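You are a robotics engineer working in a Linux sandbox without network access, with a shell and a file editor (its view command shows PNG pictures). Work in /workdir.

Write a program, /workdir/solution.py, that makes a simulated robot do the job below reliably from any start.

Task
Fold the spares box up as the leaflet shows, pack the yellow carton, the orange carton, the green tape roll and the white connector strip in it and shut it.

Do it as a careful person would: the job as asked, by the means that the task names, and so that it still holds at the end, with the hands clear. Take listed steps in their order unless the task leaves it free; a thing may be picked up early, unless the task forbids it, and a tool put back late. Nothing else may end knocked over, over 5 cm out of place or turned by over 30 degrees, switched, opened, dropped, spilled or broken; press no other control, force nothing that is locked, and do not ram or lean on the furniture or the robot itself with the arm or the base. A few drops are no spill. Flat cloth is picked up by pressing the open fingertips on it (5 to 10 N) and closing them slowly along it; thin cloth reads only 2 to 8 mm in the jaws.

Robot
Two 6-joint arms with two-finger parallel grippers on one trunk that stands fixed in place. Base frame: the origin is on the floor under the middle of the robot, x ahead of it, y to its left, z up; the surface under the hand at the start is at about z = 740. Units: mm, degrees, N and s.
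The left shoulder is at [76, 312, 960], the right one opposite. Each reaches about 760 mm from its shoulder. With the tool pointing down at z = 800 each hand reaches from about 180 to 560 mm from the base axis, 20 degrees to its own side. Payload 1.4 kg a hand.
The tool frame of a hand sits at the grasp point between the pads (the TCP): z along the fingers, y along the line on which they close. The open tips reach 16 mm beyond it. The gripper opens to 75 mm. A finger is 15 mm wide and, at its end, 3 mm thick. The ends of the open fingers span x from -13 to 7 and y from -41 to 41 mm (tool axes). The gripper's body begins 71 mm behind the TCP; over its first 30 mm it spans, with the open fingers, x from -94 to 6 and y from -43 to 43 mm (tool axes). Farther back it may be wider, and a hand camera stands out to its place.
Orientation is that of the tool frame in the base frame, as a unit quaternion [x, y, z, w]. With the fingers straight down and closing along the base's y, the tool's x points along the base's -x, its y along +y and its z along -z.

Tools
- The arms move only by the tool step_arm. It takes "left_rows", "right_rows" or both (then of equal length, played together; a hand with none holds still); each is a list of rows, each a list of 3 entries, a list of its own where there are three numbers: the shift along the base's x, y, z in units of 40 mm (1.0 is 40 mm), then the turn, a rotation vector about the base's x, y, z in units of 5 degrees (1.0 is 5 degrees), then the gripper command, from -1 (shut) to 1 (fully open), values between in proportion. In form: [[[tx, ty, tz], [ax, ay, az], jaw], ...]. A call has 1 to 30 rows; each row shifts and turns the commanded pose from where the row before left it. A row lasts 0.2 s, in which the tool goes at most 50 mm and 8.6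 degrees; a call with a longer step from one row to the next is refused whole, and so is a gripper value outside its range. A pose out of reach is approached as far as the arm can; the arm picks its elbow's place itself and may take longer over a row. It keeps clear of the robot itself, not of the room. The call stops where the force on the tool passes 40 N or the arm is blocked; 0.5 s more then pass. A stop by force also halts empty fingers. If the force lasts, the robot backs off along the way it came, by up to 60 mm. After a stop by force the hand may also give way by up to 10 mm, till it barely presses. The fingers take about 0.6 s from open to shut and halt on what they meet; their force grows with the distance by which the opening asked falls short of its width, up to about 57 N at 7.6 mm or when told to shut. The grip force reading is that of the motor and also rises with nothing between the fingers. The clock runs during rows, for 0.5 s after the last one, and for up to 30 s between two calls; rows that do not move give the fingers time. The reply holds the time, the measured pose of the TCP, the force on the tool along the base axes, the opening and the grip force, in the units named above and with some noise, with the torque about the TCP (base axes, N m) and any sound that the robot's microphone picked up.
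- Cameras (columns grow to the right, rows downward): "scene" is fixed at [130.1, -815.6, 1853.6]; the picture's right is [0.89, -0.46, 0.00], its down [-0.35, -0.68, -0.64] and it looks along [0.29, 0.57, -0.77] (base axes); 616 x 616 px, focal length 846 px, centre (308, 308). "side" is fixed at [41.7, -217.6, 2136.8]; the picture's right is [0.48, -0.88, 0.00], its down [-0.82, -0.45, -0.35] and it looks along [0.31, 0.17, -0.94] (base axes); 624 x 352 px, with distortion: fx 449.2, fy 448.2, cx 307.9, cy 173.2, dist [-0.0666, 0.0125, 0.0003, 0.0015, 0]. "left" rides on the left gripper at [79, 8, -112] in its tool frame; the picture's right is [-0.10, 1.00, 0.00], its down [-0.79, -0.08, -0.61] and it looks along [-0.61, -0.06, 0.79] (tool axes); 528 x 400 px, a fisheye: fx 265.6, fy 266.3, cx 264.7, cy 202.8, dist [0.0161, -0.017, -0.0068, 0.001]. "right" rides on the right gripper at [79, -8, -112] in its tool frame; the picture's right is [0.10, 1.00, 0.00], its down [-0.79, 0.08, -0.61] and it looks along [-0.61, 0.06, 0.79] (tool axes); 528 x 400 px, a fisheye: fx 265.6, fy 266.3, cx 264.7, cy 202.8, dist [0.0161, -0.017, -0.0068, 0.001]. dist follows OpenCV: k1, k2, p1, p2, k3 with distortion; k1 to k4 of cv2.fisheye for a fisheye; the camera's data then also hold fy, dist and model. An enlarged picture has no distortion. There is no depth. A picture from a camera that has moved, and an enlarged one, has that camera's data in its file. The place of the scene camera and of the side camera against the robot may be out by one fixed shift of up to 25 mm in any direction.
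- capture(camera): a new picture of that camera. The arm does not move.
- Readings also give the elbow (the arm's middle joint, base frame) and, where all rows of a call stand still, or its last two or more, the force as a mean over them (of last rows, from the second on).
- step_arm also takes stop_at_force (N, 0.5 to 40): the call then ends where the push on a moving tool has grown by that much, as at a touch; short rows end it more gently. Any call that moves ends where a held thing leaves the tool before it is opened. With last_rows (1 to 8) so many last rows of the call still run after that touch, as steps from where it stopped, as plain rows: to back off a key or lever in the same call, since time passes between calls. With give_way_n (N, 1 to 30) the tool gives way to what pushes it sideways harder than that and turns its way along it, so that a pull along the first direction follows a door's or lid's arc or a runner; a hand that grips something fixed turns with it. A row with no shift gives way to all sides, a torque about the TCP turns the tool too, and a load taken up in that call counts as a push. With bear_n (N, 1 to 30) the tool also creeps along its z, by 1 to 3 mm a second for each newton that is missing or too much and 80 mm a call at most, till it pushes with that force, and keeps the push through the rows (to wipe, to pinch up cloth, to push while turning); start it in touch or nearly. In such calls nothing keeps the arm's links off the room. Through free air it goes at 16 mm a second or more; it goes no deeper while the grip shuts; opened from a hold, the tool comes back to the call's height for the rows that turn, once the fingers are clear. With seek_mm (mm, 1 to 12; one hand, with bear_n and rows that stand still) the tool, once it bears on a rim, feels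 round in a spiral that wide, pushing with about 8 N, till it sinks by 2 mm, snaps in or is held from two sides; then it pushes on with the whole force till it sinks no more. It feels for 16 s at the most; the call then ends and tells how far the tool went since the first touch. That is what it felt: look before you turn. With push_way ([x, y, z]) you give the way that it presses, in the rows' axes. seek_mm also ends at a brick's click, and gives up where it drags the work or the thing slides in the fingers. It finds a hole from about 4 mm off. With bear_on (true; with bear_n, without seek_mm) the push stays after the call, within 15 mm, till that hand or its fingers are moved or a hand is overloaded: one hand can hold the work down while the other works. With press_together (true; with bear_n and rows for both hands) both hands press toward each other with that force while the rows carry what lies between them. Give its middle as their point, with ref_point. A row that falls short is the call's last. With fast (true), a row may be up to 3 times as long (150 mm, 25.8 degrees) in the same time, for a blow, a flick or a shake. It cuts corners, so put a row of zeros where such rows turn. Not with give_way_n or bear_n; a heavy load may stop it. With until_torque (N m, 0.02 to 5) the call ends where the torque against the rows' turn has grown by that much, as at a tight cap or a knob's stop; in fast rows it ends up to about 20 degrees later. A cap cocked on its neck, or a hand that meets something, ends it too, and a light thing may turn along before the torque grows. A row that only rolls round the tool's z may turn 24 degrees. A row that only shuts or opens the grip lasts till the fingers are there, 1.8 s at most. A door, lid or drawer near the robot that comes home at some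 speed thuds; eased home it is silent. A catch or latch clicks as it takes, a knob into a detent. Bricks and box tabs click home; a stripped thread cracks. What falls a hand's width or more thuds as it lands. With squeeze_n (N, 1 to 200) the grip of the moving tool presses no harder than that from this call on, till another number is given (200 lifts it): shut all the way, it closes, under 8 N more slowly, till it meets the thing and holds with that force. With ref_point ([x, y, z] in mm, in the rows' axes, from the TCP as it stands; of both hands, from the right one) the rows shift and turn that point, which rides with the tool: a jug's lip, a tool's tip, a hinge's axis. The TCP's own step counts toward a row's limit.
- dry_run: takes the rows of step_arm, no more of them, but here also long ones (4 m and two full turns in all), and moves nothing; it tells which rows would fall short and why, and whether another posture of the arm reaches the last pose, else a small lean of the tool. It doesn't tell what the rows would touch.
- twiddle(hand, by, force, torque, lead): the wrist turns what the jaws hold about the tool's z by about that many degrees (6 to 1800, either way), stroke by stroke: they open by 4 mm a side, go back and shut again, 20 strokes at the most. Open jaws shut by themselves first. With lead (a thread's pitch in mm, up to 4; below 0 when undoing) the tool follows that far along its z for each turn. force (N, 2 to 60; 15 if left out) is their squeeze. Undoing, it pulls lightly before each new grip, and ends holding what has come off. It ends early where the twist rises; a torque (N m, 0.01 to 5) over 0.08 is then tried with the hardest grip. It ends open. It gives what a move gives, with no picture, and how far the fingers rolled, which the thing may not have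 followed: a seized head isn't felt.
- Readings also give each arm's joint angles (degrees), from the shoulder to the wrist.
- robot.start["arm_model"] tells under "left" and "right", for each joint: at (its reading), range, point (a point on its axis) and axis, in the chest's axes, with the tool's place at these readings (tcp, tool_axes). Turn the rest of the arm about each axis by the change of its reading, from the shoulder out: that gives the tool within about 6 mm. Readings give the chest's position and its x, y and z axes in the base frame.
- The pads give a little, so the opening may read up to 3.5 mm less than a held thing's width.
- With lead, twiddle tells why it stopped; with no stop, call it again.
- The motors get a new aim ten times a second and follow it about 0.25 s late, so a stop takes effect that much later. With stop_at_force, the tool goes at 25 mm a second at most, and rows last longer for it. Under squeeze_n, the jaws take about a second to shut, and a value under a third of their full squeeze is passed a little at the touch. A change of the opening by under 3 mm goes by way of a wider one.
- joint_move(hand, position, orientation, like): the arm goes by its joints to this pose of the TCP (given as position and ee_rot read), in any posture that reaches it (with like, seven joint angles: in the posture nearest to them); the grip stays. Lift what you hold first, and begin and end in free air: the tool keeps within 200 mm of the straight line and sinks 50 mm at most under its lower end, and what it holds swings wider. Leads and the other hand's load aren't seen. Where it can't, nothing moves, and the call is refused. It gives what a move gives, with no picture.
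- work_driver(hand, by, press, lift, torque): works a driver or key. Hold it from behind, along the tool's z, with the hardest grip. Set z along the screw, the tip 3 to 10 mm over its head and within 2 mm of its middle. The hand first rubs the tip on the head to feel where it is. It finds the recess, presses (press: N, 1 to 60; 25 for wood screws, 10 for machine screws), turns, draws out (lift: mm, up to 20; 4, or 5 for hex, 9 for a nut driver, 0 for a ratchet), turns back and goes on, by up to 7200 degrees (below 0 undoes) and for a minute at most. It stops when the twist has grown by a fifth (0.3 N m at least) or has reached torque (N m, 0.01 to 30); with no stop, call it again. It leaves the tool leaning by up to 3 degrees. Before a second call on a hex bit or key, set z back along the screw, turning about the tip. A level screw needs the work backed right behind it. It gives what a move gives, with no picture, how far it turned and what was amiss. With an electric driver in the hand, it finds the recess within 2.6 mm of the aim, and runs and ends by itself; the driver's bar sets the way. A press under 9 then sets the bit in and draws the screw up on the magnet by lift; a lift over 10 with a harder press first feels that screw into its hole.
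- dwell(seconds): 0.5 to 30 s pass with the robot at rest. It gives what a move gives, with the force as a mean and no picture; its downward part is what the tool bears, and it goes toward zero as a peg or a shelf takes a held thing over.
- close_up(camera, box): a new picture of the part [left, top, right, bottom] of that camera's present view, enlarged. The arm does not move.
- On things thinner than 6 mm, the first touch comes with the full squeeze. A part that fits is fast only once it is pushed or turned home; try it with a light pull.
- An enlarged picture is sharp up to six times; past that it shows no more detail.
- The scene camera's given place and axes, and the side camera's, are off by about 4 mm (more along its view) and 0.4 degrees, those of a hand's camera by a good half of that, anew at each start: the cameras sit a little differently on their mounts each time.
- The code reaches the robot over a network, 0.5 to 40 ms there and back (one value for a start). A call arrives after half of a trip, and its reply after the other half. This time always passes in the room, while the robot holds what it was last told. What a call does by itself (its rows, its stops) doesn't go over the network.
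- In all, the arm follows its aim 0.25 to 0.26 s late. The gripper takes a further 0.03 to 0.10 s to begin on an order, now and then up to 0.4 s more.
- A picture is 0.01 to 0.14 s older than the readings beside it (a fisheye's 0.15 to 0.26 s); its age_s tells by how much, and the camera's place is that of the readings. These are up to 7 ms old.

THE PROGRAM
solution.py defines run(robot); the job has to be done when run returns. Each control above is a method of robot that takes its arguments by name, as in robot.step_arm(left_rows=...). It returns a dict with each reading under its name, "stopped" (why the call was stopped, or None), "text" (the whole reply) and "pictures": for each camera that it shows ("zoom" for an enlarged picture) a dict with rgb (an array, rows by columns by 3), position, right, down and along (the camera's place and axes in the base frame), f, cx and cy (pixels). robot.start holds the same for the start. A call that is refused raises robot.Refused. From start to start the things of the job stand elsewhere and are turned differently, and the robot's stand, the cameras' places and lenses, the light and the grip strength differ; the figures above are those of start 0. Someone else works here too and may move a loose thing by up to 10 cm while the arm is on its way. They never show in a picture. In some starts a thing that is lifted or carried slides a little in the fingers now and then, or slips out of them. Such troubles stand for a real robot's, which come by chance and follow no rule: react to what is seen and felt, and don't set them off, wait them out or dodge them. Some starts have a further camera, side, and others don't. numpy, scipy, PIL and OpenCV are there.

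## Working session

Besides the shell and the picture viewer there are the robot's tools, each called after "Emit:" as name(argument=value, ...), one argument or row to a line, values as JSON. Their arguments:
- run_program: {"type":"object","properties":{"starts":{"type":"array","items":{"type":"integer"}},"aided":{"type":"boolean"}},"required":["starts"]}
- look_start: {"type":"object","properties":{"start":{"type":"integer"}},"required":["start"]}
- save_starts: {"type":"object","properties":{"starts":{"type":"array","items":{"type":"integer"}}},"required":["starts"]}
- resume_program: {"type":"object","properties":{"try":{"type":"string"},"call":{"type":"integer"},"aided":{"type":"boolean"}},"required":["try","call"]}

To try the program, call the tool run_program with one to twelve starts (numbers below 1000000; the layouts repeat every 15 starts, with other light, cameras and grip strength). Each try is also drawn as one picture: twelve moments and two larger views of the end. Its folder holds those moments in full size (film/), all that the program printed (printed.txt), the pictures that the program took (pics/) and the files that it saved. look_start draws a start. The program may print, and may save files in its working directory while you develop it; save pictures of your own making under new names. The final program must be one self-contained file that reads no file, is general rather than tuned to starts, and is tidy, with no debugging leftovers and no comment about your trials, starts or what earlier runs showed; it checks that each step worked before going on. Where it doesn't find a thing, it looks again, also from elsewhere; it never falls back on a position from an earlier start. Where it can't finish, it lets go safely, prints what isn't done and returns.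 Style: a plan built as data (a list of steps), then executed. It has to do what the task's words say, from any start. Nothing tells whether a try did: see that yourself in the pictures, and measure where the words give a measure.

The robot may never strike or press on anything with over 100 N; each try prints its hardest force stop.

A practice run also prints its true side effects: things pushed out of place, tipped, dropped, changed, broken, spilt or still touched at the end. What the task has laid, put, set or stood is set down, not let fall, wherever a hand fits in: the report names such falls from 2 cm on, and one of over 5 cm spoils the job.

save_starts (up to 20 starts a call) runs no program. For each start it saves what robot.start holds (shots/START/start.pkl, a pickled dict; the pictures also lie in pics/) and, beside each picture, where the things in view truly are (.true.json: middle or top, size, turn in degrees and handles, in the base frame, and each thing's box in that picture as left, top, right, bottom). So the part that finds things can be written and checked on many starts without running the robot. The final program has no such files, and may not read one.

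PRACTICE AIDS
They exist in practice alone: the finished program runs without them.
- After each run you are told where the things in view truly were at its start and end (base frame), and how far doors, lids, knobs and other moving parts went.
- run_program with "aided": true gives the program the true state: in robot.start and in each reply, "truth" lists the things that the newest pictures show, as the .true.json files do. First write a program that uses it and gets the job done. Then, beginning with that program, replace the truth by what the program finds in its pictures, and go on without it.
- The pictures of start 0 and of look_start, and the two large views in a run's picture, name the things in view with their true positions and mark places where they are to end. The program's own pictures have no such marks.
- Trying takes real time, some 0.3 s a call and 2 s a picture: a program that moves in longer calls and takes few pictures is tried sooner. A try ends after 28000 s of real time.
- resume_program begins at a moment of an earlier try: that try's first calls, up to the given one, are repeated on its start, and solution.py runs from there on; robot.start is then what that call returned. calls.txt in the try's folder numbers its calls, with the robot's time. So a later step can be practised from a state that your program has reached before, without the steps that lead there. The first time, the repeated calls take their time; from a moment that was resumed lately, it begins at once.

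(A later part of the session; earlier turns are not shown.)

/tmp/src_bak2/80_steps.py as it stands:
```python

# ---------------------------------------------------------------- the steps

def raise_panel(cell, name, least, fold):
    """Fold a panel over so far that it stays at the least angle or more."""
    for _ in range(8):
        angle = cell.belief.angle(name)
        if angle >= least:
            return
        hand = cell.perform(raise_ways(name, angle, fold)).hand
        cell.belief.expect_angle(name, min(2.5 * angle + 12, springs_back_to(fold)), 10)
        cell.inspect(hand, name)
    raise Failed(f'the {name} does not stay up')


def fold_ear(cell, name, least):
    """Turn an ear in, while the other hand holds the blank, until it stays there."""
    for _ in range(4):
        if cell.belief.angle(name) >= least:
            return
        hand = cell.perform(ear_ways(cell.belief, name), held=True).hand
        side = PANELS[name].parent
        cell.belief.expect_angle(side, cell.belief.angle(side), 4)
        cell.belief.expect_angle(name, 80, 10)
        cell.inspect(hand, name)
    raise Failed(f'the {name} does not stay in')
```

```bash
cd /workdir; cat src/70_folds.py
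```

```text
# ---------------------------------------------------------------- ways to fold

SIDES = ['left side', 'right side']
EARS = ['left front ear', 'right front ear', 'left back ear', 'right back ear']
WINGS = ['left lid wing', 'right lid wing']
FRONT = ['front wall', 'wall top', 'inner wall', *EARS[:2]]
LID = ['back wall', 'lid', 'lid flap', *WINGS]
SIZE = {'left side': 48, 'right side': 48, 'left lid wing': 40.5, 'right lid wing': 40.5,
        'lid flap': 39, 'inner wall': 45.3, 'front wall': 56}
PRESS = 19
CREEP = 12  # seconds for which a fold is held so that it sets
TOP = 135


def springs_back_to(angle):
    return 0.62 * angle - 4


class Site:
    """Frame on the table under a crease: x outward across it, y along it, z up."""

    def __init__(self, name, facing, along=0, lean=0):
        panel = PANELS[name]
        self.axes = rz(atan(*panel.outward[::-1]))
        self.origin = np.array([*panel.crease, 0]) + self.axes[:, 1] * along
        self.facing, self.lean = facing, lean

    def pose(self, out, up, tilt, gap, shift=0, press=0, at=0):
        """The hand with its jaws across the crease and its top leaning outward by tilt.

        The point (out, up) lies on the line of the fingertips, shift outward of their middle;
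        the hand presses down on the point of that line that lies at outward of their middle.
        """
        rot = self.axes @ ry(tilt) @ rx(self.lean) @ rz(-90 * self.facing) @ DOWN
        tip = self.origin + self.axes @ [out, 0, up] - rot[:, 1] * self.facing * shift
        return Pose(tip, rot, gap, -press * UP, np.array([0, at * self.facing, 0.0]))

    def pinning(self, pin, roll, gap, press=PRESS, up=2):
        """The inner fingertip stands so far inside the crease and the hand rolls inward on it."""
        return self.pose(-pin, up, -roll, gap, -gap / 2, press, -gap / 2)

    def swung(self, pose, angle):
        """The pose folded up about the crease."""
        rot, pivot = turn(-self.axes[:, 1] * angle), self.origin + UP * CARD / 2
        return pose._replace(tip=pivot + rot @ (pose.tip - pivot), rot=rot @ pose.rot)


def lift_edge(site, size, angle, roll):
    """Pinch a low panel between its edge and its crease and roll it up.

    The outer fingertip stays on the table until the inner one has slid to the crease.
    """
    span = size * cos(angle)

    def beyond(out, up, tilt, gap=JAW_OPEN, press=0):
        return site.pose(span + out, up, tilt, gap, gap / 2, press)

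    clear = 5 + angle / 10
    gaps = np.arange(span + 3, JAW_OPEN - 2.5, 3.2)[::-1]
    slide = [beyond(np.interp(gap, (62 - angle / 2, JAW_OPEN), (-4, clear)), -1, atan(CARD, gap),
                    gap, 13) for gap in gaps]
    pinch = [beyond(-4, -1, tilt, span + 1, press) for tilt, press in ((3, 15), (2, 17), (0.5, PRESS))]
    pinch += [site.pinning(0, part, span - 2, PRESS * min(1, 1.4 - part / 80))
              for part in (2, 5, 8, *range(12, roll, 5), roll)]
    opening = [site.pinning(0, min(roll, part), gap, 6) for part, gap in
               zip(np.linspace(roll, 36, 5), np.linspace(span - 2, size + 14, 5))]
    return [Leg([beyond(clear, 16 + size * sin(angle), 4), beyond(clear, 4, 4)], {}, SETTLE),
            Leg([beyond(clear, -1, 3.5), beyond(clear, -1, 2.5, press=13)] + slide,
                {'speed': 12, **FULL}),
            Leg([pose._replace(gap=span - 12) for pose in pinch], {'squeeze_n': 16}, CREEP / 2),
            Leg(opening + [site.pinning(1, min(roll, 36), size + 14, 0, 8), site.pinning(22, min(roll, 36) * 0.8, size + 14, 0, 45)])]


def face_grip(site, size, angle, tilt):
    """Legs that take a raised panel flat between the pads, and the poses of that grip."""
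    depth = min((size * sin(angle) - 2 - 13 * sin(abs(site.lean))) / cos(tilt), size - 15)
    skew = depth * cos(angle + tilt) / sin(angle + tilt)
    clear = np.interp(angle, (15, 60), (5, 18))

    def at(fold, lean, gap, deeper=0, shift=0, press=0):
        return site.pose(size * cos(fold) - (depth + deeper) * sin(lean),
                         size * sin(fold) + CARD / 2 - (depth + deeper) * cos(lean),
                         lean, gap, shift, press)

    def gripping(fold, gap=0, press=0, drawn=False):
        return at(fold, 90 - fold, gap, -depth - 14 if drawn else 0, 0, press)

    wide = skew + clear + 18
    shut = [at(angle, tilt, gap, 1, max(skew / 2, gap / 2 - clear * gap / wide))
            for gap in [*np.linspace(wide, 0, 6), 0, 0]]
    return [Leg([at(angle, tilt, wide, deeper, wide / 2 - clear) for deeper in (-depth - 16, -depth - 6)],
                {}, SETTLE),
            Leg(shut + [gripping(90 - tilt)], {'speed': 40, **FULL})], gripping


def bend_over(site, size, angle, tilt, roll):
    """Grip a raised panel and bend it past upright."""
    legs, gripping = face_grip(site, size, angle, tilt)
    rest = max(angle, springs_back_to(90 + roll)) + 8
    return legs + [
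        Leg([gripping(fold, press=5) for fold in np.linspace(90 - tilt, 90 + roll, 10)[1:]],
            {'speed': 40}, CREEP),
        Leg([gripping(fold, press=2) for fold in np.linspace(90 + roll, rest, 6)]
            + [gripping(rest, gap) for gap in (5, 10, 20, 40)] + [gripping(rest, 40, drawn=True)])]


def press_over(site, size, angle, fold):
    """Pin the card down with one finger and lay a steep panel over with the other."""
    pin, roll = 34, 26

    def at(bend, tilt, press=PRESS, up=2, clear=0):
        by_edge = pin * cos(tilt) + size * cos(bend - tilt)
        by_face = (pin * sin(bend) + CARD / 2 * (1 + cos(bend))) / sin(bend - tilt)
        return site.pinning(pin, tilt, min(max(by_edge, by_face) + clear, JAW_OPEN), press, up)

    first = np.clip(angle - 45, 3, 20)
    rest = springs_back_to(fold)
    return [Leg([at(angle, first, 0, up, 14) for up in (size + 16, 8)], {'speed': 70}, SETTLE),
            Leg([at(angle, first, press, 2, 14) for press in (0, PRESS)], {'speed': 15, **FULL}),
            Leg([at(*values) for values in np.linspace((angle, first), (110, roll), 6)]
                + [at(bend, roll) for bend in ((110 + fold) / 2, fold, fold)], {'squeeze_n': 22}, CREEP),
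            Leg([at(rest, roll, 10), at(rest, 15, 5, 2, 12), at(rest, 15, 0, 8, 12),
                 at(rest, 15, 0, size + 16, 12)], FULL)]


def raise_ways(belief, name, fold):
    """Ways to bring a side, wing, flap or wall further toward the given fold."""
    size, angle, ways = SIZE[name], belief.angle(name), []
    spread = 18 if 'wing' in name or 'wall' in name else 45
    carried = [other for other in PANELS if _hangs_on(other, name)]

    def offer(reached, cost, legs):
        if springs_back_to(reached) > angle + 4 or reached >= fold:
            ways.append(Way(3 * min(reached, fold) - cost - abs(along) / 10, legs, carried,
                            {name: springs_back_to(reached)}))

    for facing, along in itertools.product((1, -1), (0, spread, -spread)):
        for roll in (26, 32, 40, 48, 56) if angle < 45 else ():
            offer(angle + roll, 0, lift_edge(Site(name, facing, along), size, max(angle, 0), roll))
        tilts = {min(limit, max(0, slope - angle)) for slope in (52, 65, 85) for limit in (8, 50)}
        rolls = {min(roll, fold - 90) for roll in (5, 25, 45, 62)}
        for lean in (0, 22, -22) if fold > 90 else ():
            site = Site(name, facing, along, lean)
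            for tilt, roll in itertools.product(tilts, rolls):
                if angle < 50 and angle + tilt > 51 and size * sin(angle) > 8 + abs(lean) / 3:
                    offer(90 + roll, (abs(lean) - tilt) / 2, bend_over(site, size, angle, tilt, roll))
            if angle > 46:
                offer(fold, abs(lean), press_over(site, size, angle, fold))
    return ways


def ear_ways(belief, name):
    """Ways to take an ear between the pads and turn it about its crease."""
    panel, ways = PANELS[name], []
    side, angle = panel.parent, belief.angle(name)
    upward = np.array([np.sign(panel.crease[0]), 0, 0])
    outward = np.array([*panel.outward, 0.0])

    def at(fold, lean, gap, height=24, skew=0):
        angles = belief.angles
        angles[[NUMBER[side], NUMBER[name]]] = lean, fold
        rots, shifts = panel_frames((0, 0, 0), angles)
        rot, shift = rots[NUMBER[name]], shifts[NUMBER[name]] - TABLE * UP
        point = (np.array([PANELS[side].crease[0], panel.crease[1], 0]) + upward * height
                 + outward * (32 + 8 * facing))
        axes = np.array([outward * facing, np.cross(outward * facing, upward), -upward]).T
        return Pose(rot @ point + shift, rot @ turn(crease_axis(panel) * skew) @ axes, gap)

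    rest = springs_back_to(TOP)
    for facing, skew, lean in itertools.product((1, -1), (0, 25), (82, 92)):
        first = angle + skew
        shut = [at(angle + skew * part, lean, 40 * (1 - part), 24, skew * (1 - part))
                for part in (0.25, 0.5, 0.75, 1, 1, 1)]
        ways.append(Way(-skew / 5 - lean / 2, [
            Leg([at(angle, lean, 40, height, skew) for height in (62, 24)], {'speed': 60}),
            Leg(shut + [at(fold, 88, 0) for fold in np.linspace(first, (first + TOP) / 2, 6)], FULL),
            Leg([at(fold, 88, 0) for fold in np.linspace((first + TOP) / 2, TOP + 4, 6)], {}, CREEP),
            Leg([at(fold, 88, 0) for fold in np.linspace(TOP, rest + 12, 5)]
                + [at(rest + 5, 86, gap) for gap in (8, 16, 30, 40)] + [at(rest + 5, lean, 40, 66)])],
            [name, side], {name: rest}, {side: belief.angle(side)}, True))
    return ways


def front_wall_ways(belief, name):
    """Ways to grip the inner wall and swing the front wall up by it."""
    start, angle, ways = belief.angle(name), belief.bend('inner wall'), []
    for facing, tilt, bend in itertools.product((1, -1), (50, 40, 30), (40, 25, 10)):
        wall = Site(name, facing)
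        legs, gripping = face_grip(Site('inner wall', facing), SIZE['inner wall'], angle, tilt)
        legs = [leg._replace(poses=[wall.swung(pose, start) for pose in leg.poses]) for leg in legs]
        ways.append(Way(tilt + bend / 2, legs + [
            Leg([wall.swung(gripping(inner)._replace(force=-3 * wall.axes[:, 0] - UP), fold)
                 for fold, inner in np.linspace((start, 90 - tilt), (92, bend), 12)], {'most': 8}, CREEP),
            Leg([wall.swung(gripping(inner), fold) for fold, inner in np.linspace((92, bend), (58, 32), 5)]
                + [wall.swung(gripping(32, *values), 58) for values in ((5,), (15,), (40,), (40, 0, True))])],
            FRONT, {name: 52, 'inner wall': 30}, held=True))
    return ways


def wall_top_ways(belief, name):
    """Ways to break the wall top's first crease while the pads hold its second one flat."""
    wall, ways = belief.angle('front wall'), []
    for facing, roll in itertools.product((1, -1), (55, 48, 40)):
        site = Site('front wall', facing, 18 * facing)

        def at(fold, roll, gap, shift=0, radius=46, above=0, press=0):
            return site.pose(radius * cos(fold) - above * sin(roll),
                             radius * sin(fold) + CARD / 2 + above * cos(roll), -roll, gap, shift, press)

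        grip = [at(wall + (78 - wall) * part, -12, 50 * (1 - part), -14 * (1 - part))
                for part in (0, 0.2, 0.4, 0.6, 0.8, 1, 1, 1)]
        bend = [at(fold, part, 0, 0, 47.5, press=3)
                for fold, part in zip(np.linspace(78, 60, 10), np.linspace(-12, roll, 10))]
        back = [at(60, part, 0, 0, 48) for part in np.linspace(roll, 24, 4)]
        ways.append(Way(roll, [
            Leg([at(wall, -5, 50, -14, above=72), at(wall, -5, 50, -14, above=62)], {}, SETTLE),
            Leg(grip, {'speed': 50, **FULL}),
            Leg(bend[:5], {'most': 14}),
            Leg(bend[5:], {'most': 14}, CREEP),
            Leg(back + [at(60, 24, gap, 0, 48, above) for gap, above in ((6, 0), (16, 3), (40, 12), (40, 66))])],
            FRONT, {name: 24}, {'front wall': wall, 'wall top': 37}, True))
    return ways


def inner_wall_ways(belief, name):
    """Ways to press the inner wall down over the ears, pinch it upright and push its tabs home.

    The hand leans along the wall for that, so that the edge of its body bears on the wall top.
    """
    wall, start, ways = belief.angle(name), belief.bend('inner wall'), []
    for facing, lean in itertools.product((1, -1), (20, 8)):
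        site = Site(name, facing, 55 * facing)

        def at(out, up, gap=68, press=0, tilt=lean):
            return site.pose(out, up, tilt, gap, -gap / 2, press, -gap / 2)

        def on_face(fold, bend, above=0):
            out, up = (48.5 * f(fold) + 7 * f(fold + 0.6 * bend) + 35 * f(fold + bend)
                       + (CARD / 2 + above) * f(fold + bend - 90) for f in (cos, sin))
            return at(out, up + CARD / 2)

        def astride(aside, up, press):
            pose = Site(name, facing, 55 * facing, aside * facing).pose(-3.5, up, 0, 10, 0, press)
            return pose._replace(lever=PALM)

        push = [on_face(*angles) for angles in np.linspace((wall, start), (80, max(start, 72)), 5)]
        over = [at(*values) for values in ((-31, 64, 68, 1), (-34, 56, 62, 2), (-35, 49, 54, 3), (-35, 43, 46, 4),
                                           (-35, 37, 41, 5), (-34, 31, 37, 6), (-32, 26, 37, 7), (-30, 23, 33, 7))]
        shut = [at(out, up, gap, 5, lean * part) for out, up, gap, part in (
            (-25, 20, 27, 0.8), (-20, 18, 22, 0.6), (-16, 16, 18, 0.3), (-12, 15, 14, 0), (-8.5, 15, 10, -0.2))]
        home = [astride(*values) for values in ((15, 7, 0), (26, 13, 8), (26, 13, 18), (26, 13, 25), (26, 13, 32))]
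        ways.append(Way(lean, [
            Leg([on_face(wall, start, above) for above in (40, 12)], {'speed': 60}, SETTLE),
            Leg(push + over[:1], {'speed': 40, **FULL}),
            *[Leg(over[i:i + 2], {'most': 12}) for i in (0, 2, 4)],
            Leg(over[6:], {'most': 12}, within=16),
            *[Leg([pose]) for pose in shut[::2] + home],
            Leg([astride(20, 13, 0)] + [site.pose(-3.5, up, 0, gap) for up, gap in ((18, 16), (25, 40), (70, 40))])],
            FRONT + SIDES + ['base'], {name: 89.5, 'inner wall': 102},
            {'wall top': 77, **dict.fromkeys(SIDES + EARS[:2], 89)}, True))
    return ways


def wall_grips():
    """Pairs of legs with which the helping hand takes hold of a finished wall and leaves it."""
    for facing, side in itertools.product((1, -1), (1, -1)):
        for site, out in ((Site('front wall', facing, 40 * side), -3.5),
                          (Site('right side' if side > 0 else 'left side', facing, -25 * side, 22 * side), 0)):
            def leg(*values):
                poses = [site.pose(out, 29, 0, gap, 0, press) for _, gap, press in values]
                return Leg([drawn_back(pose, drawn) for pose, (drawn, _, _) in zip(poses, values)],
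                           {'speed': 60, **FULL}, 0, True)

            yield (leg((55, 34, 0), (0, 34, 0), (0, 18, 0), *[(0, 0, 0)] * 3, (0, 0, 6)),
                   leg((0, 0, 0), (0, 18, 0), (0, 34, 0), (55, 34, 0)))


def back_wall_ways(belief, name):
    """Ways to swing the lid up by a wing, so that its creases are broken and it stays off the table."""
    start, ways = (belief.angle('back wall'), belief.angle(name)), []
    for side, facing, lean, lift in itertools.product((1, -1), (1, -1), (48, 36, 12), (72, 62, 55)):
        if facing != side and lean > 12:
            continue
        angle, wing = belief.angle(WINGS[side > 0]), Site(WINGS[side > 0], facing, -10 * side, -lean * side)

        def at(fold, bend, gap=0, drawn=0):
            pose = drawn_back(wing.pose(18 * cos(angle), 18 * sin(angle) + CARD / 2, 90 - angle, gap), drawn)
            return Site('back wall', 1).swung(Site('lid', 1).swung(pose, bend), fold)

        bent, rest = (lift - 26, 28), (springs_back_to(lift) - 12, 12)
        legs = [Leg([at(*start, 30, drawn) for drawn in (75, 55)], {}, SETTLE),
                Leg([at(*start, gap) for gap in (30, 20, 10, 0, 0, 0)], {'speed': 60, **FULL}),
                Leg([at(*angles) for angles in np.linspace(start, (lift, 0), 7)], {'most': 5}, CREEP),
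                Leg([at(*angles) for angles in np.linspace((lift, 0), bent, 4)], {'most': 5}, CREEP / 2),
                Leg([at(*angles) for angles in np.linspace(bent, rest, 4)]
                    + [at(*rest, gap) for gap in (6, 18, 30)] + [at(*rest, 30, 70)], {'speed': 70})]
        ways += [Way(lift - lean / 5, [grip, *legs, leave], LID + FRONT + SIDES, {name: 17, 'back wall': 12})
                 for grip, leave in wall_grips()]
    return ways


def lid_ways(belief, name):
    """Ways to push the lid over from behind while the helping hand holds the box and tucks the flap.

    The push begins at the lid's crease and only ever slides away from it, so that the back wall
    is upright when the wings go in. The lower finger then backs the box up against the tuck.
    """
    wall, lid, ways = belief.angle('back wall'), belief.angle(name), []
    for facing, front_facing, tilt in itertools.product((1, -1), (1, -1), (54, 47, 40)):
        hinge, front = Site('back wall', facing), Site('front wall', front_facing)

        def at(fold, bend, reach, gap=0, above=0, press=0):
            above += (153 - reach) * math.tan(np.clip(98 - tilt - fold - bend, 0, 50) * RAD)
            out, up = (48.2 * f(fold) + reach * f(fold + bend) + (2 + above) * f(fold + bend - 90)
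                       for f in (cos, sin))
            return hinge.pose(out, max(up + CARD / 2, 6), tilt, gap, -gap / 2, press, -gap / 2)

        def run(first, last, count):
            return [at(*values) for values in np.linspace(first, last, count)]

        def on_top(out, up, lean=32, gap=0, press=0):
            return front.pose(out, up, lean, gap, 0, press)

        def tuck(rise, flap):
            return front.pose(153.3 * cos(rise) + 26 * cos(flap - rise) - 161.6,
                              153.3 * sin(rise) - 26 * sin(flap - rise) + 49.6, 44 - rise, 40, 20, 0, 20)

        under, leaning = at(wall, lid, 125, above=10), np.multiply((0.56, 0.44), 123 - tilt)
        wide, narrow = ((gap * cos(tilt) / cos(rise), gap) for rise, gap in ((28, 74), (0, 42 / sin(tilt))))
        ways.append(Way(tilt / 2, [
            Leg([on_top(-3.5, 100), on_top(-3.5, 60)], {}, SETTLE, True),
            Leg([on_top(-3.5, 53), on_top(-3.5, 52, press=12)], {'speed': 15}, 0, True),
            Leg([under._replace(tip=under.tip + step) for step in ((0, 50, 80), (0, 50, 0), 0)]),
            Leg(run((wall, lid, 125), (*leaning, 115), 5) + [at(*leaning, 6)], {'speed': 70}),
            Leg(run((*leaning, 6), (92, 20, 6), 6), {'speed': 30, 'most': 5}, CREEP),
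            Leg(run((91, 25, 16, 0), (91, 45, 30, 50), 3), {'speed': 30, 'most': 5}),
            Leg(run((91, 50, 34, 60), (90, 62, *wide), 4), {'speed': 25, 'most': 6}),
            Leg([at(90, 62, *wide)]),
            Leg([on_top(-3.5, 52), on_top(-3.5, 62), on_top(50, 75), on_top(60, 130, 20, 40),
                 on_top(20, 165, 5, 40)], {}, 0, True, {'back wall': 89, 'lid': 62}),
            Leg([tuck(40, 50), tuck(33, 50)], {'speed': 50}, SETTLE, True),
            Leg([tuck(*values) for values in ((28, 62), (27, 80), (26, 96), (24, 112), (21, 122), (15, 122),
                                              (9, 116))], {'speed': 30, 'most': 5}, 0, True),
            Leg([at(90, 81, *narrow), at(90, 82, *narrow, press=4)], {'speed': 40}),
            Leg([tuck(12, 60), on_top(-5, 90, 25, 40), on_top(-16, 90, -3, 22)], {'speed': 50}, 0, True),
            Leg([on_top(-16, 52, -3, 22), on_top(-16, 51, -3, 22, 5)], {'speed': 25}, 2 * CREEP, True),
            Leg([at(90, 88, *narrow), drawn_back(at(90, 88, *narrow), 70)], {'speed': 40}),
            Leg([on_top(-16, 52, -3, 22), on_top(-16, 110, -3, 22)], {'speed': 40}, 0, True)],
            LID + FRONT, {name: 93}, {'back wall': 88, 'lid flap': 85, **dict.fromkeys(WINGS + EARS[2:], 90)}))
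    return ways


def slide_ways(belief, goal):
    """Ways to slide the box to a place by a standing side."""
    start, ways = belief.place, []
    step = np.r_[(rz(-start[2]) @ (goal - start))[:2], goal[2] - start[2]]

    def along_the_way(pose, part=1.0):
        pose = placed(pose, step * part)
        return pose._replace(tip=pose.tip - TABLE * UP)

    for name, facing, along in itertools.product(('left side', 'right side'), (1, -1), (0, 35, -35)):
        angle, site = belief.angle(name), Site(name, facing, along)
        for lean in (max(angle, 75), 90) if angle > 55 else ():
            def at(radius, gap):
                return site.pose(radius * cos(lean), radius * sin(lean) + 1.4, 90 - lean, gap)
            ways.append(Way(20 - abs(along) / 10 - abs(lean - angle) / 3, [
                Leg([at(64, 44), at(24, 44)], {'speed': 60}),
                Leg([at(24, gap) for gap in (30, 20, 10, 0, 0, 0)]
                    + [along_the_way(at(25, 0), part) for part in np.linspace(0, 1, 8)],
                    {'speed': 70, 'spin': 20, **FULL}),
                Leg([along_the_way(at(*values)) for values in ((25, 10), (25, 44), (64, 44))])],
                [name], moves={name: angle}))
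    return ways
```

```bash
cd /workdir; cat src/75_pack.py src/80_steps.py; cat dev/wrap.py; cat dev/sol.sh; cat dev/ed.py
```

```text
# ---------------------------------------------------------------- carrying the spares

# The hand's turn against the spare, its lean about the line of the jaws, and how far short of the
# spare's middle it grips.
Grip = namedtuple('Grip', 'hand name turn lean short')
SQUEEZE = {'squeeze_n': 25}


def grip_width(grip):
    return SPARES[grip.name].size[grip.turn % 180 != 90]


def grip_pose(grip, place, play, above=0):
    """The hand round a spare at the place, with so much play between them."""
    rot = rz(place[2] + grip.turn)
    tip = np.array([*place[:2], TABLE + 3.5 + 8 * sin(grip.lean) + above]) - grip.short * rot[:, 0]
    return Pose(tip, rot @ ry(-grip.lean) @ DOWN, np.clip(grip_width(grip) + play, 0, JAW_OPEN))


def sighting_pose(grip, place):
    """A pose near the grip from which the camera sees the whole spare."""
    pose = grip_pose(grip, place, JAW_OPEN)
    return pose._replace(tip=pose.tip - pose.rot @ (25, 0, 60))


def open_grips(cell, name, leans):
    """The grips that a hand can take on a loose spare, each after its merit."""
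    place, frames, round_ = cell.loose[name], cell.belief.frames(), SPARES[name].round
    for hand, angle, lean, short in itertools.product(SIDE, range(0, 360, 30 if round_ else 90), leans, (0, 16)):
        grip = Grip(hand, name, angle, lean, short)
        if not short or lean > 40 and angle % 180 == 0 and not round_:
            sweep = cell.sweep(hand, [grip_pose(grip, place, 20), sighting_pose(grip, place)], frames, [name], 1)
            if sweep:
                yield min(sweep[0], 15) - lean / 4 - grip_width(grip) / 4 - short / 4, grip


def places_in_box(cell, name):
    """Free places for a spare, clear of where the wings and the flap go in, each after its merit."""
    for place in itertools.product((-42, -21, 0, 21, 42), (-30, -20, 6, 34, 44), range(0, 360, 30)):
        rim = spare_rim(name, place)
        if abs(rim[:, 0]).max() < 73 and abs(rim[:, 1] - 7).max() < 62 and all(
                clearance(spare_balls(name, place), spare_balls(*other)) > 8 for other in cell.packed.items()):
            yield abs(place[0]) + abs(place[1] - 7) - np.ptp(rim[:, 1]) / 3, np.array(place)


def places_between_hands(cell, name):
    """Free places on the table that both hands reach, each after its merit."""
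    others = {other: place for other, place in cell.loose.items() if other != name}
    for x, y in itertools.product(range(280, 561, 35), range(-210, 281, 35)):
        ball = np.array([[x, y, TABLE + 5, 35]])
        room = min(cell.room_round(ball, others), panel_clearance(cell.belief.frames(), ball).min(),
                   cell.table.margin(ball) - 20, 45)
        if room > 15 and length(cell.loose[name][:2] - (x, y)) > 30:
            for angle in range(0, 360, 30):
                yield room / 2 - math.hypot(x - 60, abs(y) + 300) / 3, np.array([x, y, angle])


def best_carry(cell, into_box):
    """The best grip and goal for one of the loose spares, or None."""
    box, frames, options = cell.belief.place * into_box, cell.belief.frames(), []
    for name in cell.loose:
        goals = list((places_in_box if into_box else places_between_hands)(cell, name))
        grips = open_grips(cell, name, (0, 12, 24, 34) if into_box else (0, 15, 30, 40, 46))
        options += [(merit + worth, grip, goal) for merit, grip in grips for worth, goal in goals]
    for _, grip, goal in sorted(options, key=lambda option: -option[0]):
        poses = (placed(grip_pose(grip, goal, 14, above - TABLE), box) for above in (CARD, 70))
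        sweep = cell.sweep(grip.hand, poses, frames, [grip.name], 6)
        others = {name: place for name, place in cell.spares(cell.belief.place).items() if name != grip.name}
        if sweep and cell.room_round(sweep[1], others) > 1:
            return grip, goal, into_box
    return None


def holds(arm, grip):
    return abs(arm.gap - grip_width(grip)) < 7


def pick_up(cell, grip):
    """Take a spare. False if it lies elsewhere by now or does not come into the grip."""
    arm, place = cell.arms[grip.hand], cell.loose[grip.name]
    cell.arms[OTHER[grip.hand]].park()
    arm.travel(sighting_pose(grip, place))
    view = cell.picture(grip.hand)
    cell.belief.aim(view)
    cell.forget_spare(grip.name)
    cell.note_spares([view])
    shift = cell.loose.get(grip.name, place + 100) - place
    shift[2] = 0 if SPARES[grip.name].round else wrap(2 * shift[2]) / 2
    if length(shift) > 20:
        return False
    place = place + shift
    arm.work(drawn_back(grip_pose(grip, place, 20), 26))
    arm.settle()
    arm.work(grip_pose(grip, place, 20), speed=40)
    arm.work(*[grip_pose(grip, place, -JAW_OPEN)] * 5, **SQUEEZE)
    taken = holds(arm, grip)
    pose = arm.goal if taken else grip_pose(grip, place, 20)
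    arm.move(pose, drawn_back(pose, 40), speed=60)
    return taken and holds(arm, grip)


def set_down(cell, grip, goal, into_box):
    """Carry the held spare to a place in the box or on the table, and let go of it there."""
    arm = cell.arms[grip.hand]

    def at(play, above):
        return placed(grip_pose(grip, goal, play, above + CARD * into_box - TABLE), cell.belief.place * into_box)

    arm.travel(at(-JAW_OPEN, 67))
    if into_box:
        cell.belief.expect_place(cell.belief.place, 8)
        if not cell.look(grip.hand, astray=40):
            raise Failed('the box is not under the hand')
    arm.work(at(-JAW_OPEN, 26), speed=60)
    arm.settle()
    arm.work(at(-JAW_OPEN, -2), speed=30)
    cell.forget_spare(grip.name)
    arm.work(*[at(14, -1)] * 3, at(14, 67), speed=60)


def find_again(cell, hand, place):
    """Look for the spares that are not accounted for: round the place first, then everywhere."""
    def views():
        for roll in (0, 80, -80):
            point = np.array([*place[:2], TABLE])
            rot = rz(bearing(hand, point) + roll) @ DOWN
            with contextlib.suppress(Failed):
                pose = raised(hand, Pose(point - 45 * rot[:, 0], rot, JAW_OPEN), cell.safe_height())
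                if cell.room_for(hand, pose) > 5:
                    cell.arms[hand].travel(pose)
                    yield cell.picture(hand)
        for user in (hand, OTHER[hand]):
            yield from cell.overview(user)

    for view in views():
        cell.belief.update(view)
        cell.note_spares([view])
        missing = [name for name in SPARES if name not in cell.spares(cell.belief.place)]
        if not missing:
            return
    raise Failed(f'the {missing[0]} is not to be seen')


# ---------------------------------------------------------------- the steps

def fold(cell, names, least, ways_for):
    """Work on the panels until each is seen to stay at the least angle or more."""
    for done in itertools.count():
        due = [name for name in names if cell.belief.bend(name) < least]
        if not due:
            return
        if done == 5 * len(names):
            raise Failed(f'the {due[0]} does not stay folded')
        cell.perform([way for name in due for way in ways_for(cell.belief, name)])


def pack(cell):
    """Set the spares down in the box, first bringing nearer those that no hand can take there."""
    hand, place = 'left', cell.belief.place
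    cell.park()
    for _ in range(5 * len(SPARES)):
        if len(cell.spares(place)) < len(SPARES):
            find_again(cell, hand, place)
        if not cell.loose:
            return
        carry = best_carry(cell, True) or best_carry(cell, False)
        if not carry:
            raise Failed(f'no hand can take the {next(iter(cell.loose))}')
        grip, goal, into_box = carry
        hand, place = grip.hand, cell.loose[grip.name]
        if pick_up(cell, grip):
            try:
                set_down(cell, grip, goal, into_box)
            except Failed:
                cell.forget_spare(grip.name)
                if holds(cell.arms[hand], grip):
                    set_down(cell, grip, place, False)
                    raise
            place = cell.belief.place if into_box else goal
    raise Failed('the spares do not stay in the hand')


def recover(cell):
    """Let go of everything and take both hands away."""
    for hand in sorted(SIDE, key=lambda hand: hand == cell.holder):
        with contextlib.suppress(Failed):
            cell.arms[hand].withdraw()
    cell.holder = None


Step = namedtuple('Step', 'task action arguments', defaults=((),))
PLAN = [
    Step('find the blank and the spares', Cell.survey),
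    Step('fold both sides up', fold, (SIDES, 64, partial(raise_ways, fold=132))),
    Step('turn the four ears in', fold, (EARS, 68, ear_ways)),
    Step('lift the edge of the inner wall', fold, (['inner wall'], 17, partial(raise_ways, fold=48))),
    Step('raise the front wall', fold, (['front wall'], 35, front_wall_ways)),
    Step('bend the wall top over', fold, (['inner wall'], 46, wall_top_ways)),
    Step('roll the inner wall in until its tabs hold', fold, (['front wall'], 84, inner_wall_ways)),
    Step('fold the lid wings up', fold, (WINGS, 84, partial(raise_ways, fold=160))),
    Step('fold the lid flap up', fold, (['lid flap'], 52, partial(raise_ways, fold=105))),
    Step('pack the four spares', pack),
    Step('raise the back wall and the lid', fold, (['lid'], 18, back_wall_ways)),
    Step('shut the lid with its wings and its flap inside', fold, (['lid'], 174, lid_ways)),
    Step('take the hands away', Cell.park),
]


def attempt(cell, step, tries=3):
    """Do a step, starting anew after a mishap. Gives what went wrong if it stays undone."""
    for again in range(tries):
        try:
            if again and cell.table:
                cell.reassess()
            return step.action(cell, *step.arguments)
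        except (Failed, cell.robot.Refused) as mishap:
            reason = str(mishap)
            recover(cell)
    return reason


def run(robot):
    cell = Cell(robot)
    for number, step in enumerate(PLAN):
        reason = attempt(cell, step)
        if reason:
            print(f'Stopped because {reason}. Not done:', '; '.join(left.task for left in PLAN[number:]))
            return
    print('The box is folded, packed and shut.')
import sys,pickle,os,time
sys.path.insert(0,'/workdir/dev')
import main
from main import *
np.set_printoptions(precision=1,suppress=True,linewidth=200)
LOG=[]; CK={}; TR={}; FRESH={}
short=lambda n:''.join(w[0] for w in n.split())
def note(r):
    if 'truth' in r:
        FRESH.clear(); FRESH.update({t['name'].replace('spares box ',''):t for t in r['truth']}); TR.update(FRESH)
_call=Cell.call
def call(s,name,**k):
    F0=getattr(s,'F',None); r=_call(s,name,**k); s.n=getattr(s,'n',0)+1; note(r); s.last=r if name!='capture' and name!='close_up' else None; s.last and s.last.pop('pictures',0); s.F={h:np.array(r[h+'_force']) for h in SIDE} if 'left_force' in r else F0
    if name in('capture','close_up'): s.lastpic=r['pictures'].get(k['camera'])
    else:
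        x=[l for l in r['text'].split('\n') if not l.startswith(('left_','right_','chest','time')) and 'joints allow' not in l and 'stops so far' not in l and 'stopped in' not in l]
        if x or r['stopped']: print('   !!',s.n,(r['stopped'] or '').replace('stopped in ','').replace(' hand)',')').split(';')[0].split('(the read')[0].replace('the force on the tool passed its limit at','force')[:70],x or '',*((F0[s.holder],s.F[s.holder]) if s.holder and r['stopped'] else ()))
    return r
Cell.call=call
def draw(rgb,B,v,S=1):
    im=cv2.resize(rgb[...,::-1],None,fx=S,fy=S,interpolation=cv2.INTER_CUBIC); B.aim(v); o=B.outline(v)
    if len(o.panel):
        f=v.edge_strength(o,1).max(1)>.09
        for p,k in zip(o.pixels,f): cv2.circle(im,tuple(int(x) for x in ((p+.5)*S-.5)*16),20,(255,255,0) if k else (0,0,255),-1,cv2.LINE_AA,4)
    return im
_pic=Cell.picture
def picture(s,h):
    v=_pic(s,h); v.n=s.n; v.pic=s.lastpic; del s.lastpic
    if not MOCK: LOG.append(dict(n=s.n,pic=dict(v.pic,rgb=cv2.imencode('.png',v.pic['rgb'])[1]),hand=h,motors=v.motors,way=v.way,belief=pickle.dumps(s.belief),truth=dict(FRESH)))
    return v
Cell.picture=picture
_upd=Belief.update; MOCK=[]
def update(s,v,loose=()):
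    if MOCK: return True
    ok=_upd(s,v,loose); LOG and LOG[-1].update(loose=loose)
    if hasattr(v,'n'):
        cv2.imwrite(f'v{v.n:04d}_{v.hand[0]}.jpg',draw(v.pic['rgb'],s,v)); s.sup=s.support(v).sum(1)
        if not ok: print('   NOFIT',v.n,s.sup)
    return ok
Belief.update=update
def ckpt(c,tag=''):
    r=c.robot; c.robot=None; CK[c.n]=pickle.dumps((c,TR)); c.robot=r; print('CK',c.n,tag) if not MOCK else print('|'+tag[5:]+'|',end=' ')
def begin(robot,run=None,n=None):
    if run:
        import glob; old=pickle.load(open(glob.glob(f'/workdir/runs/{run}*/ck.pkl')[0],'rb')); CK.update({k:v for k,v in old.items() if k<=n}); c,t=pickle.loads(old[n]); TR.update(t); c.robot=robot; c.belief.heeded=np.ones(15,bool); [setattr(a,'goal',a.goal._replace(lever=np.zeros(3))) for a in c.arms.values()]
    else: c=Cell(robot); c.n=0
    robot.cell=c; note(robot.start); return c
def end(): pickle.dump(CK,open('ck.pkl','wb')); pickle.dump(LOG,open('log.pkl','wb'))
def state(c,t='',names=None):
    B=c.belief; b=FRESH.get('spares box')
    print(c.n,t,'%d,%d,%d'%tuple(B.place.round()),'/%d,%d,%d t%d'%(*b['centre'][:2],b['yaw'],b['tilt']) if b else '',' '.join('%s=%d/%s'%(short(n),round(B.angle(n)),'%d'%round(FRESH[n]['now']) if n in FRESH else '?') for n in (names or PANELS) if names or abs(B.angle(n))>3 or abs(FRESH.get(n,{}).get('now',0))>3),getattr(B,'sup',''))
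def shot(c,tag,P=None,rad=170,cam='scene'):
    if MOCK: return
    import mot
    if cam in SIDE:
        v=_pic(c,cam); del c.lastpic; c.belief.aim(v); q=v.project(P); k=rad*266/length(P-v.eye)
        try: r=c.call('close_up',camera=cam,box=[int(x) for x in np.clip([q[0]-k,q[1]-k,q[0]+k,q[1]+k],0,[528,400]*2)]); cv2.imwrite(f'v{c.n:04d}_s{tag}.jpg',r['pictures']['zoom']['rgb'][...,::-1])
        except c.robot.Refused: print('no view',q)
        return
    p=c.fixed[cam]; P=np.r_[c.belief.place[:2],770] if P is None else P
    r=c.call('close_up',camera=cam,box=[int(x) for x in mot.zbox(p,P,rad)]); cv2.imwrite(f'v{c.n:04d}_s{tag}.jpg',r['pictures']['zoom']['rgb'][...,::-1])
def load(run):
    L=pickle.load(open(f'/workdir/runs/{run}/log.pkl','rb'))
    for l in L: l['pic']['rgb']=cv2.imdecode(l['pic']['rgb'],1)
    return L
VERB=[0]
_follow=Cell.follow
def follow(s,h,legs,place):
    out=[]
    def spy():
      for leg in legs:
        yield leg
        a=s.arms[OTHER[h] if leg.helping else h]; d=(a.pose().tip-a.goal.tip)@rz(place[2]); gf=s.last[a.hand+'_gripper_force'] if s.last else 0
        if VERB[0]>1 and not MOCK:
            seen={}
            for cam in VERB[1:] or ['scene']: shot(s,cam[:2],np.r_[place[:2],790]+rz(place[2])[:,1]*AT[0],VERB[0],cam); seen.update(FRESH)
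            FRESH.update(seen)
        if leg.pause!=SETTLE and (VERB[0] or leg.pause): out.append('g%.0f%s%s'%(a.gap,'/%.0fN'%gf if VERB[0] else '','(%d,%d,%d)'%tuple(d.round())+('F%d,%d,%d'%tuple((a.goal.force@rz(place[2])).round()) if 'most' in leg.options else '') if VERB[0] else '')+''.join(' %s%.0f'%(short(n),FRESH[n]['now']) for n in getattr(s,'watch',[]) if n in FRESH)+(' T%d'%FRESH['spares box']['tilt'] if FRESH.get('spares box',{}).get('tilt',0)>2 else ''))
    try: _follow(s,h,spy(),place)
    finally: MOCK or print(s.n,' ',h[0],' | '.join(out),end='\n' if VERB[0] else ' ')
Cell.follow=follow; AT=[0]
_co=Cell._carry_out
def co(s,ch,goal=None):
    s.watch=list(ch.way.folds); s.watch=LID[:3] if 'lid' in s.watch else FRONT[:3] if set(FRONT[:3])&set(s.watch) else s.watch
    print('[%s %s m%.0f%s]'%(ch.hand[0],short(next(iter(ch.way.folds))) if goal is None else 'slide %d,%d,%d'%tuple(goal),ch.way.merit,' held' if ch.hold else ''),end=' '); return _co(s,ch,goal)
Cell._carry_out=co
_insp=Cell.inspect
def inspect(s,h,*loose): _insp(s,h,*loose); MOCK or state(s,'seen',s.watch or ['lid'])
Cell.inspect=inspect
_look=Cell.look
Cell.look=lambda s,*a,**k:bool(MOCK) or _look(s,*a,**k)
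def fmt(p): return '%d,%d,%d'%tuple(np.round(p))
def tp(n): return fmt([*TR[n]['centre'][:2],TR[n]['yaw']])+' z%d t%d'%(TR[n]['centre'][2],TR[n].get('tilt',0)) if n in FRESH else '?'
_pu=main.pick_up
def pu(c,g):
    print('[%s pick %s t%d l%d s%d]'%(g.hand[0],g.name[:5],*g[2:]),end=' '); r=_pu(c,g); MOCK or print(c.n,r,'gap',c.arms[g.hand].gap,fmt(c.loose.get(g.name,[0]*3)),'/',tp(g.name),end=' '); return r
main.pick_up=pu
_sd=main.set_down
def sd(c,g,goal,box):
    print('->','box' if box else 'table',fmt(goal),end=' '); _sd(c,g,goal,box)
    if MOCK: SIM[g.name]=(np.array(goal,float),box)
    else: print(c.n,fmt(c.belief.place*box+rz(c.belief.place[2]*box)@goal),'/',tp(g.name))
main.set_down=sd; SIM={}
_rec=main.recover
def rec(c):
    print('\nFAILED at',c.n,sys.exc_info()[1])
    if STOP or MOCK: raise StopIteration
    _rec(c)
main.recover=rec; STOP=[]
def go(robot,run=None,n=None,last=99,verb={},first=None):
    c=begin(robot,run,n); t=time.time()
    if not run: c.fixed={k:{a:b for a,b in v.items()} for k,v in robot.start['pictures'].items() if k in('scene','side')}; c.step=0
    if first is not None: c.step=first
    try:
        for k in range(c.step,min(last+1,len(PLAN))):
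            VERB[:]=verb.get(k,[0]); r=attempt(c,PLAN[k]); c.step=k+1
            if r: print('UNDONE',k,r); break
            if k==0 and not MOCK: state(c,'survey',['lid']); print({n[0]:fmt(p) for n,p in c.loose.items()})
            ckpt(c,'step %d'%k+(' %.0fs'%(time.time()-t) if MOCK else '')); t=time.time()
    except StopIteration: pass
    finally: end()
    return c
def sync(c,sp=1.5):
    if MOCK: return
    for n in list(PANELS)[1:]:
        if n in FRESH: c.belief._reset(6+NUMBER[n],FRESH[n]['now'],sp)
def cheat():
    def look(s,h,loose=(),astray=0):
        v=s.picture(h); sync(s); LOG and LOG[-1].update(all=dict(TR)); s.belief.update(v); LOG and LOG[-1].update(loose=loose); return True
    Cell.look=look
def why(c,hand,way,place):
    fr=panel_frames(place,c.belief.angles); out=[]; now={}
    for leg in way.legs:
        h=OTHER[hand] if leg.helping else hand
        for p in ([leg.poses[0]] if h not in now else [])+[leg.poses[-1]]:
            p=placed(p,place); q,m=inverse(h,p.tip,p.rot); b=now[h]=arm_balls(h,q,p.gap); body=b[b[:,3]>6]; o=np.array([n not in way.touches for n in PANELS])
            pc=np.where(o,panel_clearance(fr,b[b[:,2]>758]),99); lim=np.minimum(q-JOINT_LOW,JOINT_HIGH-q)
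            d={('q%d'%(lim.argmin()+1) if lim.min()==m else 'far'):m,'shelf':shelf_clearance(b),'obst':c.room_round(b,c.loose),'edge':c.table.margin(b[b[:,2]<749])-3,'table':(body[:,2]-body[:,3]).min()-740,short(list(PANELS)[pc.argmin()]):pc.min()}
            if len(now)>1: d['arms']=clearance(*now.values())
            k=min(d,key=d.get); out.append('%s:%s%d'%(h[0],k+'=',d[k]))
    return ' '.join(out)
#!/bin/bash
# sol.sh "go-args" ["extra line"]
cat > /workdir/solution.py <<E2
import sys
sys.path.insert(0,'/workdir/dev')
from wrap import *
def run(robot):
  ${2:-STOP.append(1)}
  go(robot$1)
E2
python3 /workdir/dev/build.py
import re,glob
def _f(k): return glob.glob(f'/workdir/src/{k}*.py')[0] if k[0].isdigit() else f'/workdir/{k}'
def sub(k,old,new):
    f=_f(k); s=open(f).read(); assert s.count(old)==1,(k,s.count(old),old[:60]); open(f,'w').write(s.replace(old,new))
def span(s,name):
    m=list(re.finditer(rf'^( *)(?:@\w+\n *)?(?:def|class) {name}\b',s,re.M)); assert len(m)==1,(name,len(m)); m=m[0]; ind=len(m[1])
    e=re.compile(rf'\n\n+(?= {{0,{ind}}}\S)|\s*\Z').search(s,m.end()); return m.start(),e.start()
def put(k,name,text):
    """replace a def (text='' deletes it)"""
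    f=_f(k); s=open(f).read(); a,b=span(s,name); t=text.strip('\n')
    open(f,'w').write(s[:a]+t+s[b:] if t else s[:a].rstrip('\n')+s[b:])
def after(k,name,text):
    f=_f(k); s=open(f).read(); a,b=span(s,name); t=text.strip('\n')
    open(f,'w').write(s[:b]+('\n\n' if t[0]==' ' else '\n\n\n')+t+s[b:])
def show(k,*names):
    s=open(_f(k)).read()
    for n in names: a,b=span(s,n); print(s[a:b]+'\n')
```

```bash
cd /workdir; cat src/45_table.py; ls runs | tail -30; cat runs/087_start0/printed.txt | tail -60
```

```text
# ---------------------------------------------------------------- the table and the spares

CELL = 5
GRID = np.stack(np.meshgrid(np.arange(150, 901, CELL), np.arange(-750, 651, CELL), TABLE,
                            indexing='ij'), -1)[:, :, 0]

# The ranges of colour are those of View.warm and View.blue.
Spare = namedtuple('Spare', 'size round warm blue')
SPARES = {'yellow carton': Spare((52, 34, 19), False, (0.15, 0.52), (-9, -0.5)),
          'orange carton': Spare((58, 30, 18), False, (0.56, 1.05), (-9, -0.3)),
          'green tape roll': Spare((47, 47, 19), True, (-9, -0.2), (-9, -0.12)),
          'white connector strip': Spare((60, 20, 17), False, (0.11, 0.3), (-0.04, 0.2))}


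def spare_rim(name, place, inset=0):
    """Points round the foot of a spare that lies at the place."""
    spare, angles = SPARES[name], np.arange(16) * np.pi / 8
    rim = np.c_[np.cos(angles), np.sin(angles), 0 * angles]
    if not spare.round:
        rim /= abs(rim).max(1)[:, None]
    return at_place(rim * (np.divide(spare.size, 2) - inset), place) + TABLE * UP


def spare_balls(name, place):
    radius = SPARES[name].size[2] / 2
    return np.c_[spare_rim(name, place, radius) + radius * UP, [radius] * 16]


def _overlap(view, blob, name, place):
    """How well the outline of a blob agrees with that of a spare at the place, from 0 to 1."""
    rim = spare_rim(name, place)
    hull = cv2.convexHull(view.project(np.vstack([rim, rim + SPARES[name].size[2] * UP])).astype('f4'))
    common = cv2.intersectConvexConvex(hull, blob)[0]
    return common / (cv2.contourArea(hull) + cv2.contourArea(blob) - common)


def find_spare(view, name):
    """Each place at which the picture shows the spare, after how well it is seen there."""
    spare = SPARES[name]
    mask = (cv2.inRange(view.warm, *spare.warm) & cv2.inRange(view.blue, *spare.blue)
            & (view.light > -1) & (view.clear > 0))
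    mask = cv2.morphologyEx(mask, cv2.MORPH_OPEN, np.ones((3, 3), 'u1'))
    mask = cv2.morphologyEx(mask, cv2.MORPH_CLOSE, np.ones((5, 5), 'u1'))
    cells = view.project(GRID + spare.size[2] / 2 * UP)
    for contour in cv2.findContours(mask, cv2.RETR_EXTERNAL, cv2.CHAIN_APPROX_SIMPLE)[0]:
        hull = cv2.convexHull(contour)
        if cv2.contourArea(hull) < 120:
            continue
        filled = cv2.fillPoly(np.zeros_like(mask), [hull], 1)
        round_it = cv2.dilate(filled, np.ones((13, 13), 'u1')) > cv2.dilate(filled, np.ones((5, 5), 'u1'))
        covered = GRID[view.sample(filled, cells) > 0.5, :2].astype('f4')
        if (not 0.5 < len(covered) * CELL ** 2 / spare.size[0] / spare.size[1] < 3
                or (view.mat | view.card)[round_it].mean() < 0.6):
            continue
        middle, sides, angle = cv2.minAreaRect(covered)
        blob = cv2.convexHull((hull + [(-0.5, 0), (0.5, 0), (0, -0.5), (0, 0.5)]).reshape(-1, 2).astype('f4'))
        start = np.array([*middle, angle + 90 * (sides[1] > sides[0])])
        fit = optimize.minimize(lambda place: -_overlap(view, blob, name, place), start, method='Nelder-Mead',
                                options={'initial_simplex': start + np.eye(4, 3) * (4, 4, 15),
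                                         'xatol': 0.2, 'fatol': 0.002})
        if -fit.fun > 0.7:
            yield (-fit.fun - 0.7) * math.sqrt(cv2.contourArea(blob)), fit.x


class Table:
    """Where the table ends, and what stands on it apart from the things of the job."""

    LAYER = 10

    def __init__(self, views, rims):
        mats = [ndimage.binary_opening(view.mat, iterations=2).astype('f4') for view in views]
        free = np.array([sum(view.sample(mat, view.project(GRID + height * UP)) for view, mat in zip(views, mats))
                         > 0.5 for height in range(0, 301, self.LAYER)])
        own = np.zeros(GRID.shape[:2], 'u1')
        for rim in rims:
            cv2.fillPoly(own, [self._cells(rim)[:, ::-1].copy()], 1)
        parts, _ = ndimage.label(ndimage.binary_opening(free[0], iterations=2) | ndimage.binary_dilation(own))
        mat = free[0] & np.isin(parts, parts[own > 0])
        top = cv2.fillPoly(np.zeros_like(own), [cv2.convexHull(cv2.findNonZero(mat.astype('u1')))], 1)
        self.depth = CELL * (ndimage.distance_transform_edt(top) - ndimage.distance_transform_edt(1 - top))
        free[0] |= (self.depth < 25) | ndimage.binary_dilation(own, iterations=3)
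        free[0] = ~ndimage.binary_opening(~free[0])
        free = np.logical_or.accumulate(free)
        self.room = ndimage.distance_transform_edt(free, (self.LAYER, CELL, CELL)).clip(0, 255).astype('u1')

    @staticmethod
    def _cells(points):
        cells = np.rint((points[:, :2] - GRID[0, 0, :2]) / CELL).astype('i4')
        return np.clip(cells, 0, np.array(GRID.shape[:2], 'i4') - 1)

    def margin(self, points):
        """How far the points are inside the table's edge at least."""
        return self.depth[tuple(self._cells(points).T)].min(initial=999)

    def clearance(self, balls):
        layers = np.clip(np.rint((balls[:, 2] - TABLE) / self.LAYER).astype(int), 0, len(self.room) - 1)
        return (self.room[(layers, *self._cells(balls).T)] - balls[:, 3]).min() - 8
066_start14
067_start14
068_start14
069_start14
070_start14
071_start14
072_start14
073_start14
074_start14
075_start14
076_start14
077_start14
078_start14
079_start14
080_start14
081_start14
082_start14
083_start14
084_start0
084_start1
084_start2
084_start3
084_start4
084_start5
084_start6
084_start7
085_start0
086_start0
087_start0
088_start0
[r fw m20 held]    !! 372 row 3 (right): force 40 N   [ 0.7 -1.2 14.2] [-1.6  1.5  4.3]
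   !! 379 row 2 (right): force 41 N   [-0.8 -5.9  5. ] [-1.7 -0.4  3.8]
   !! 384 row 3 (right): force 43 N   [ 3.1 -7.8  5.6] [0.  1.2 4.6]
   !! 389 row 3 (right): force 42 N   [ 3.2 -7.8  7.2] [-0.7  0.8  4.2]
   !! 394 row 3 (right): force 41 N   [-1.9 -4.8  5.1] [0.  1.2 3.7]
   !! 399 row 3 (right): force 40 N   [-1.4 -5.   5.7] [-0.3  1.6  3.9]
   !! 404 row 3 (right): force 41 N   [ 2.8 -7.1  8.4] [1.  0.8 4.7]

FAILED at 405 the right hand met too much force
```

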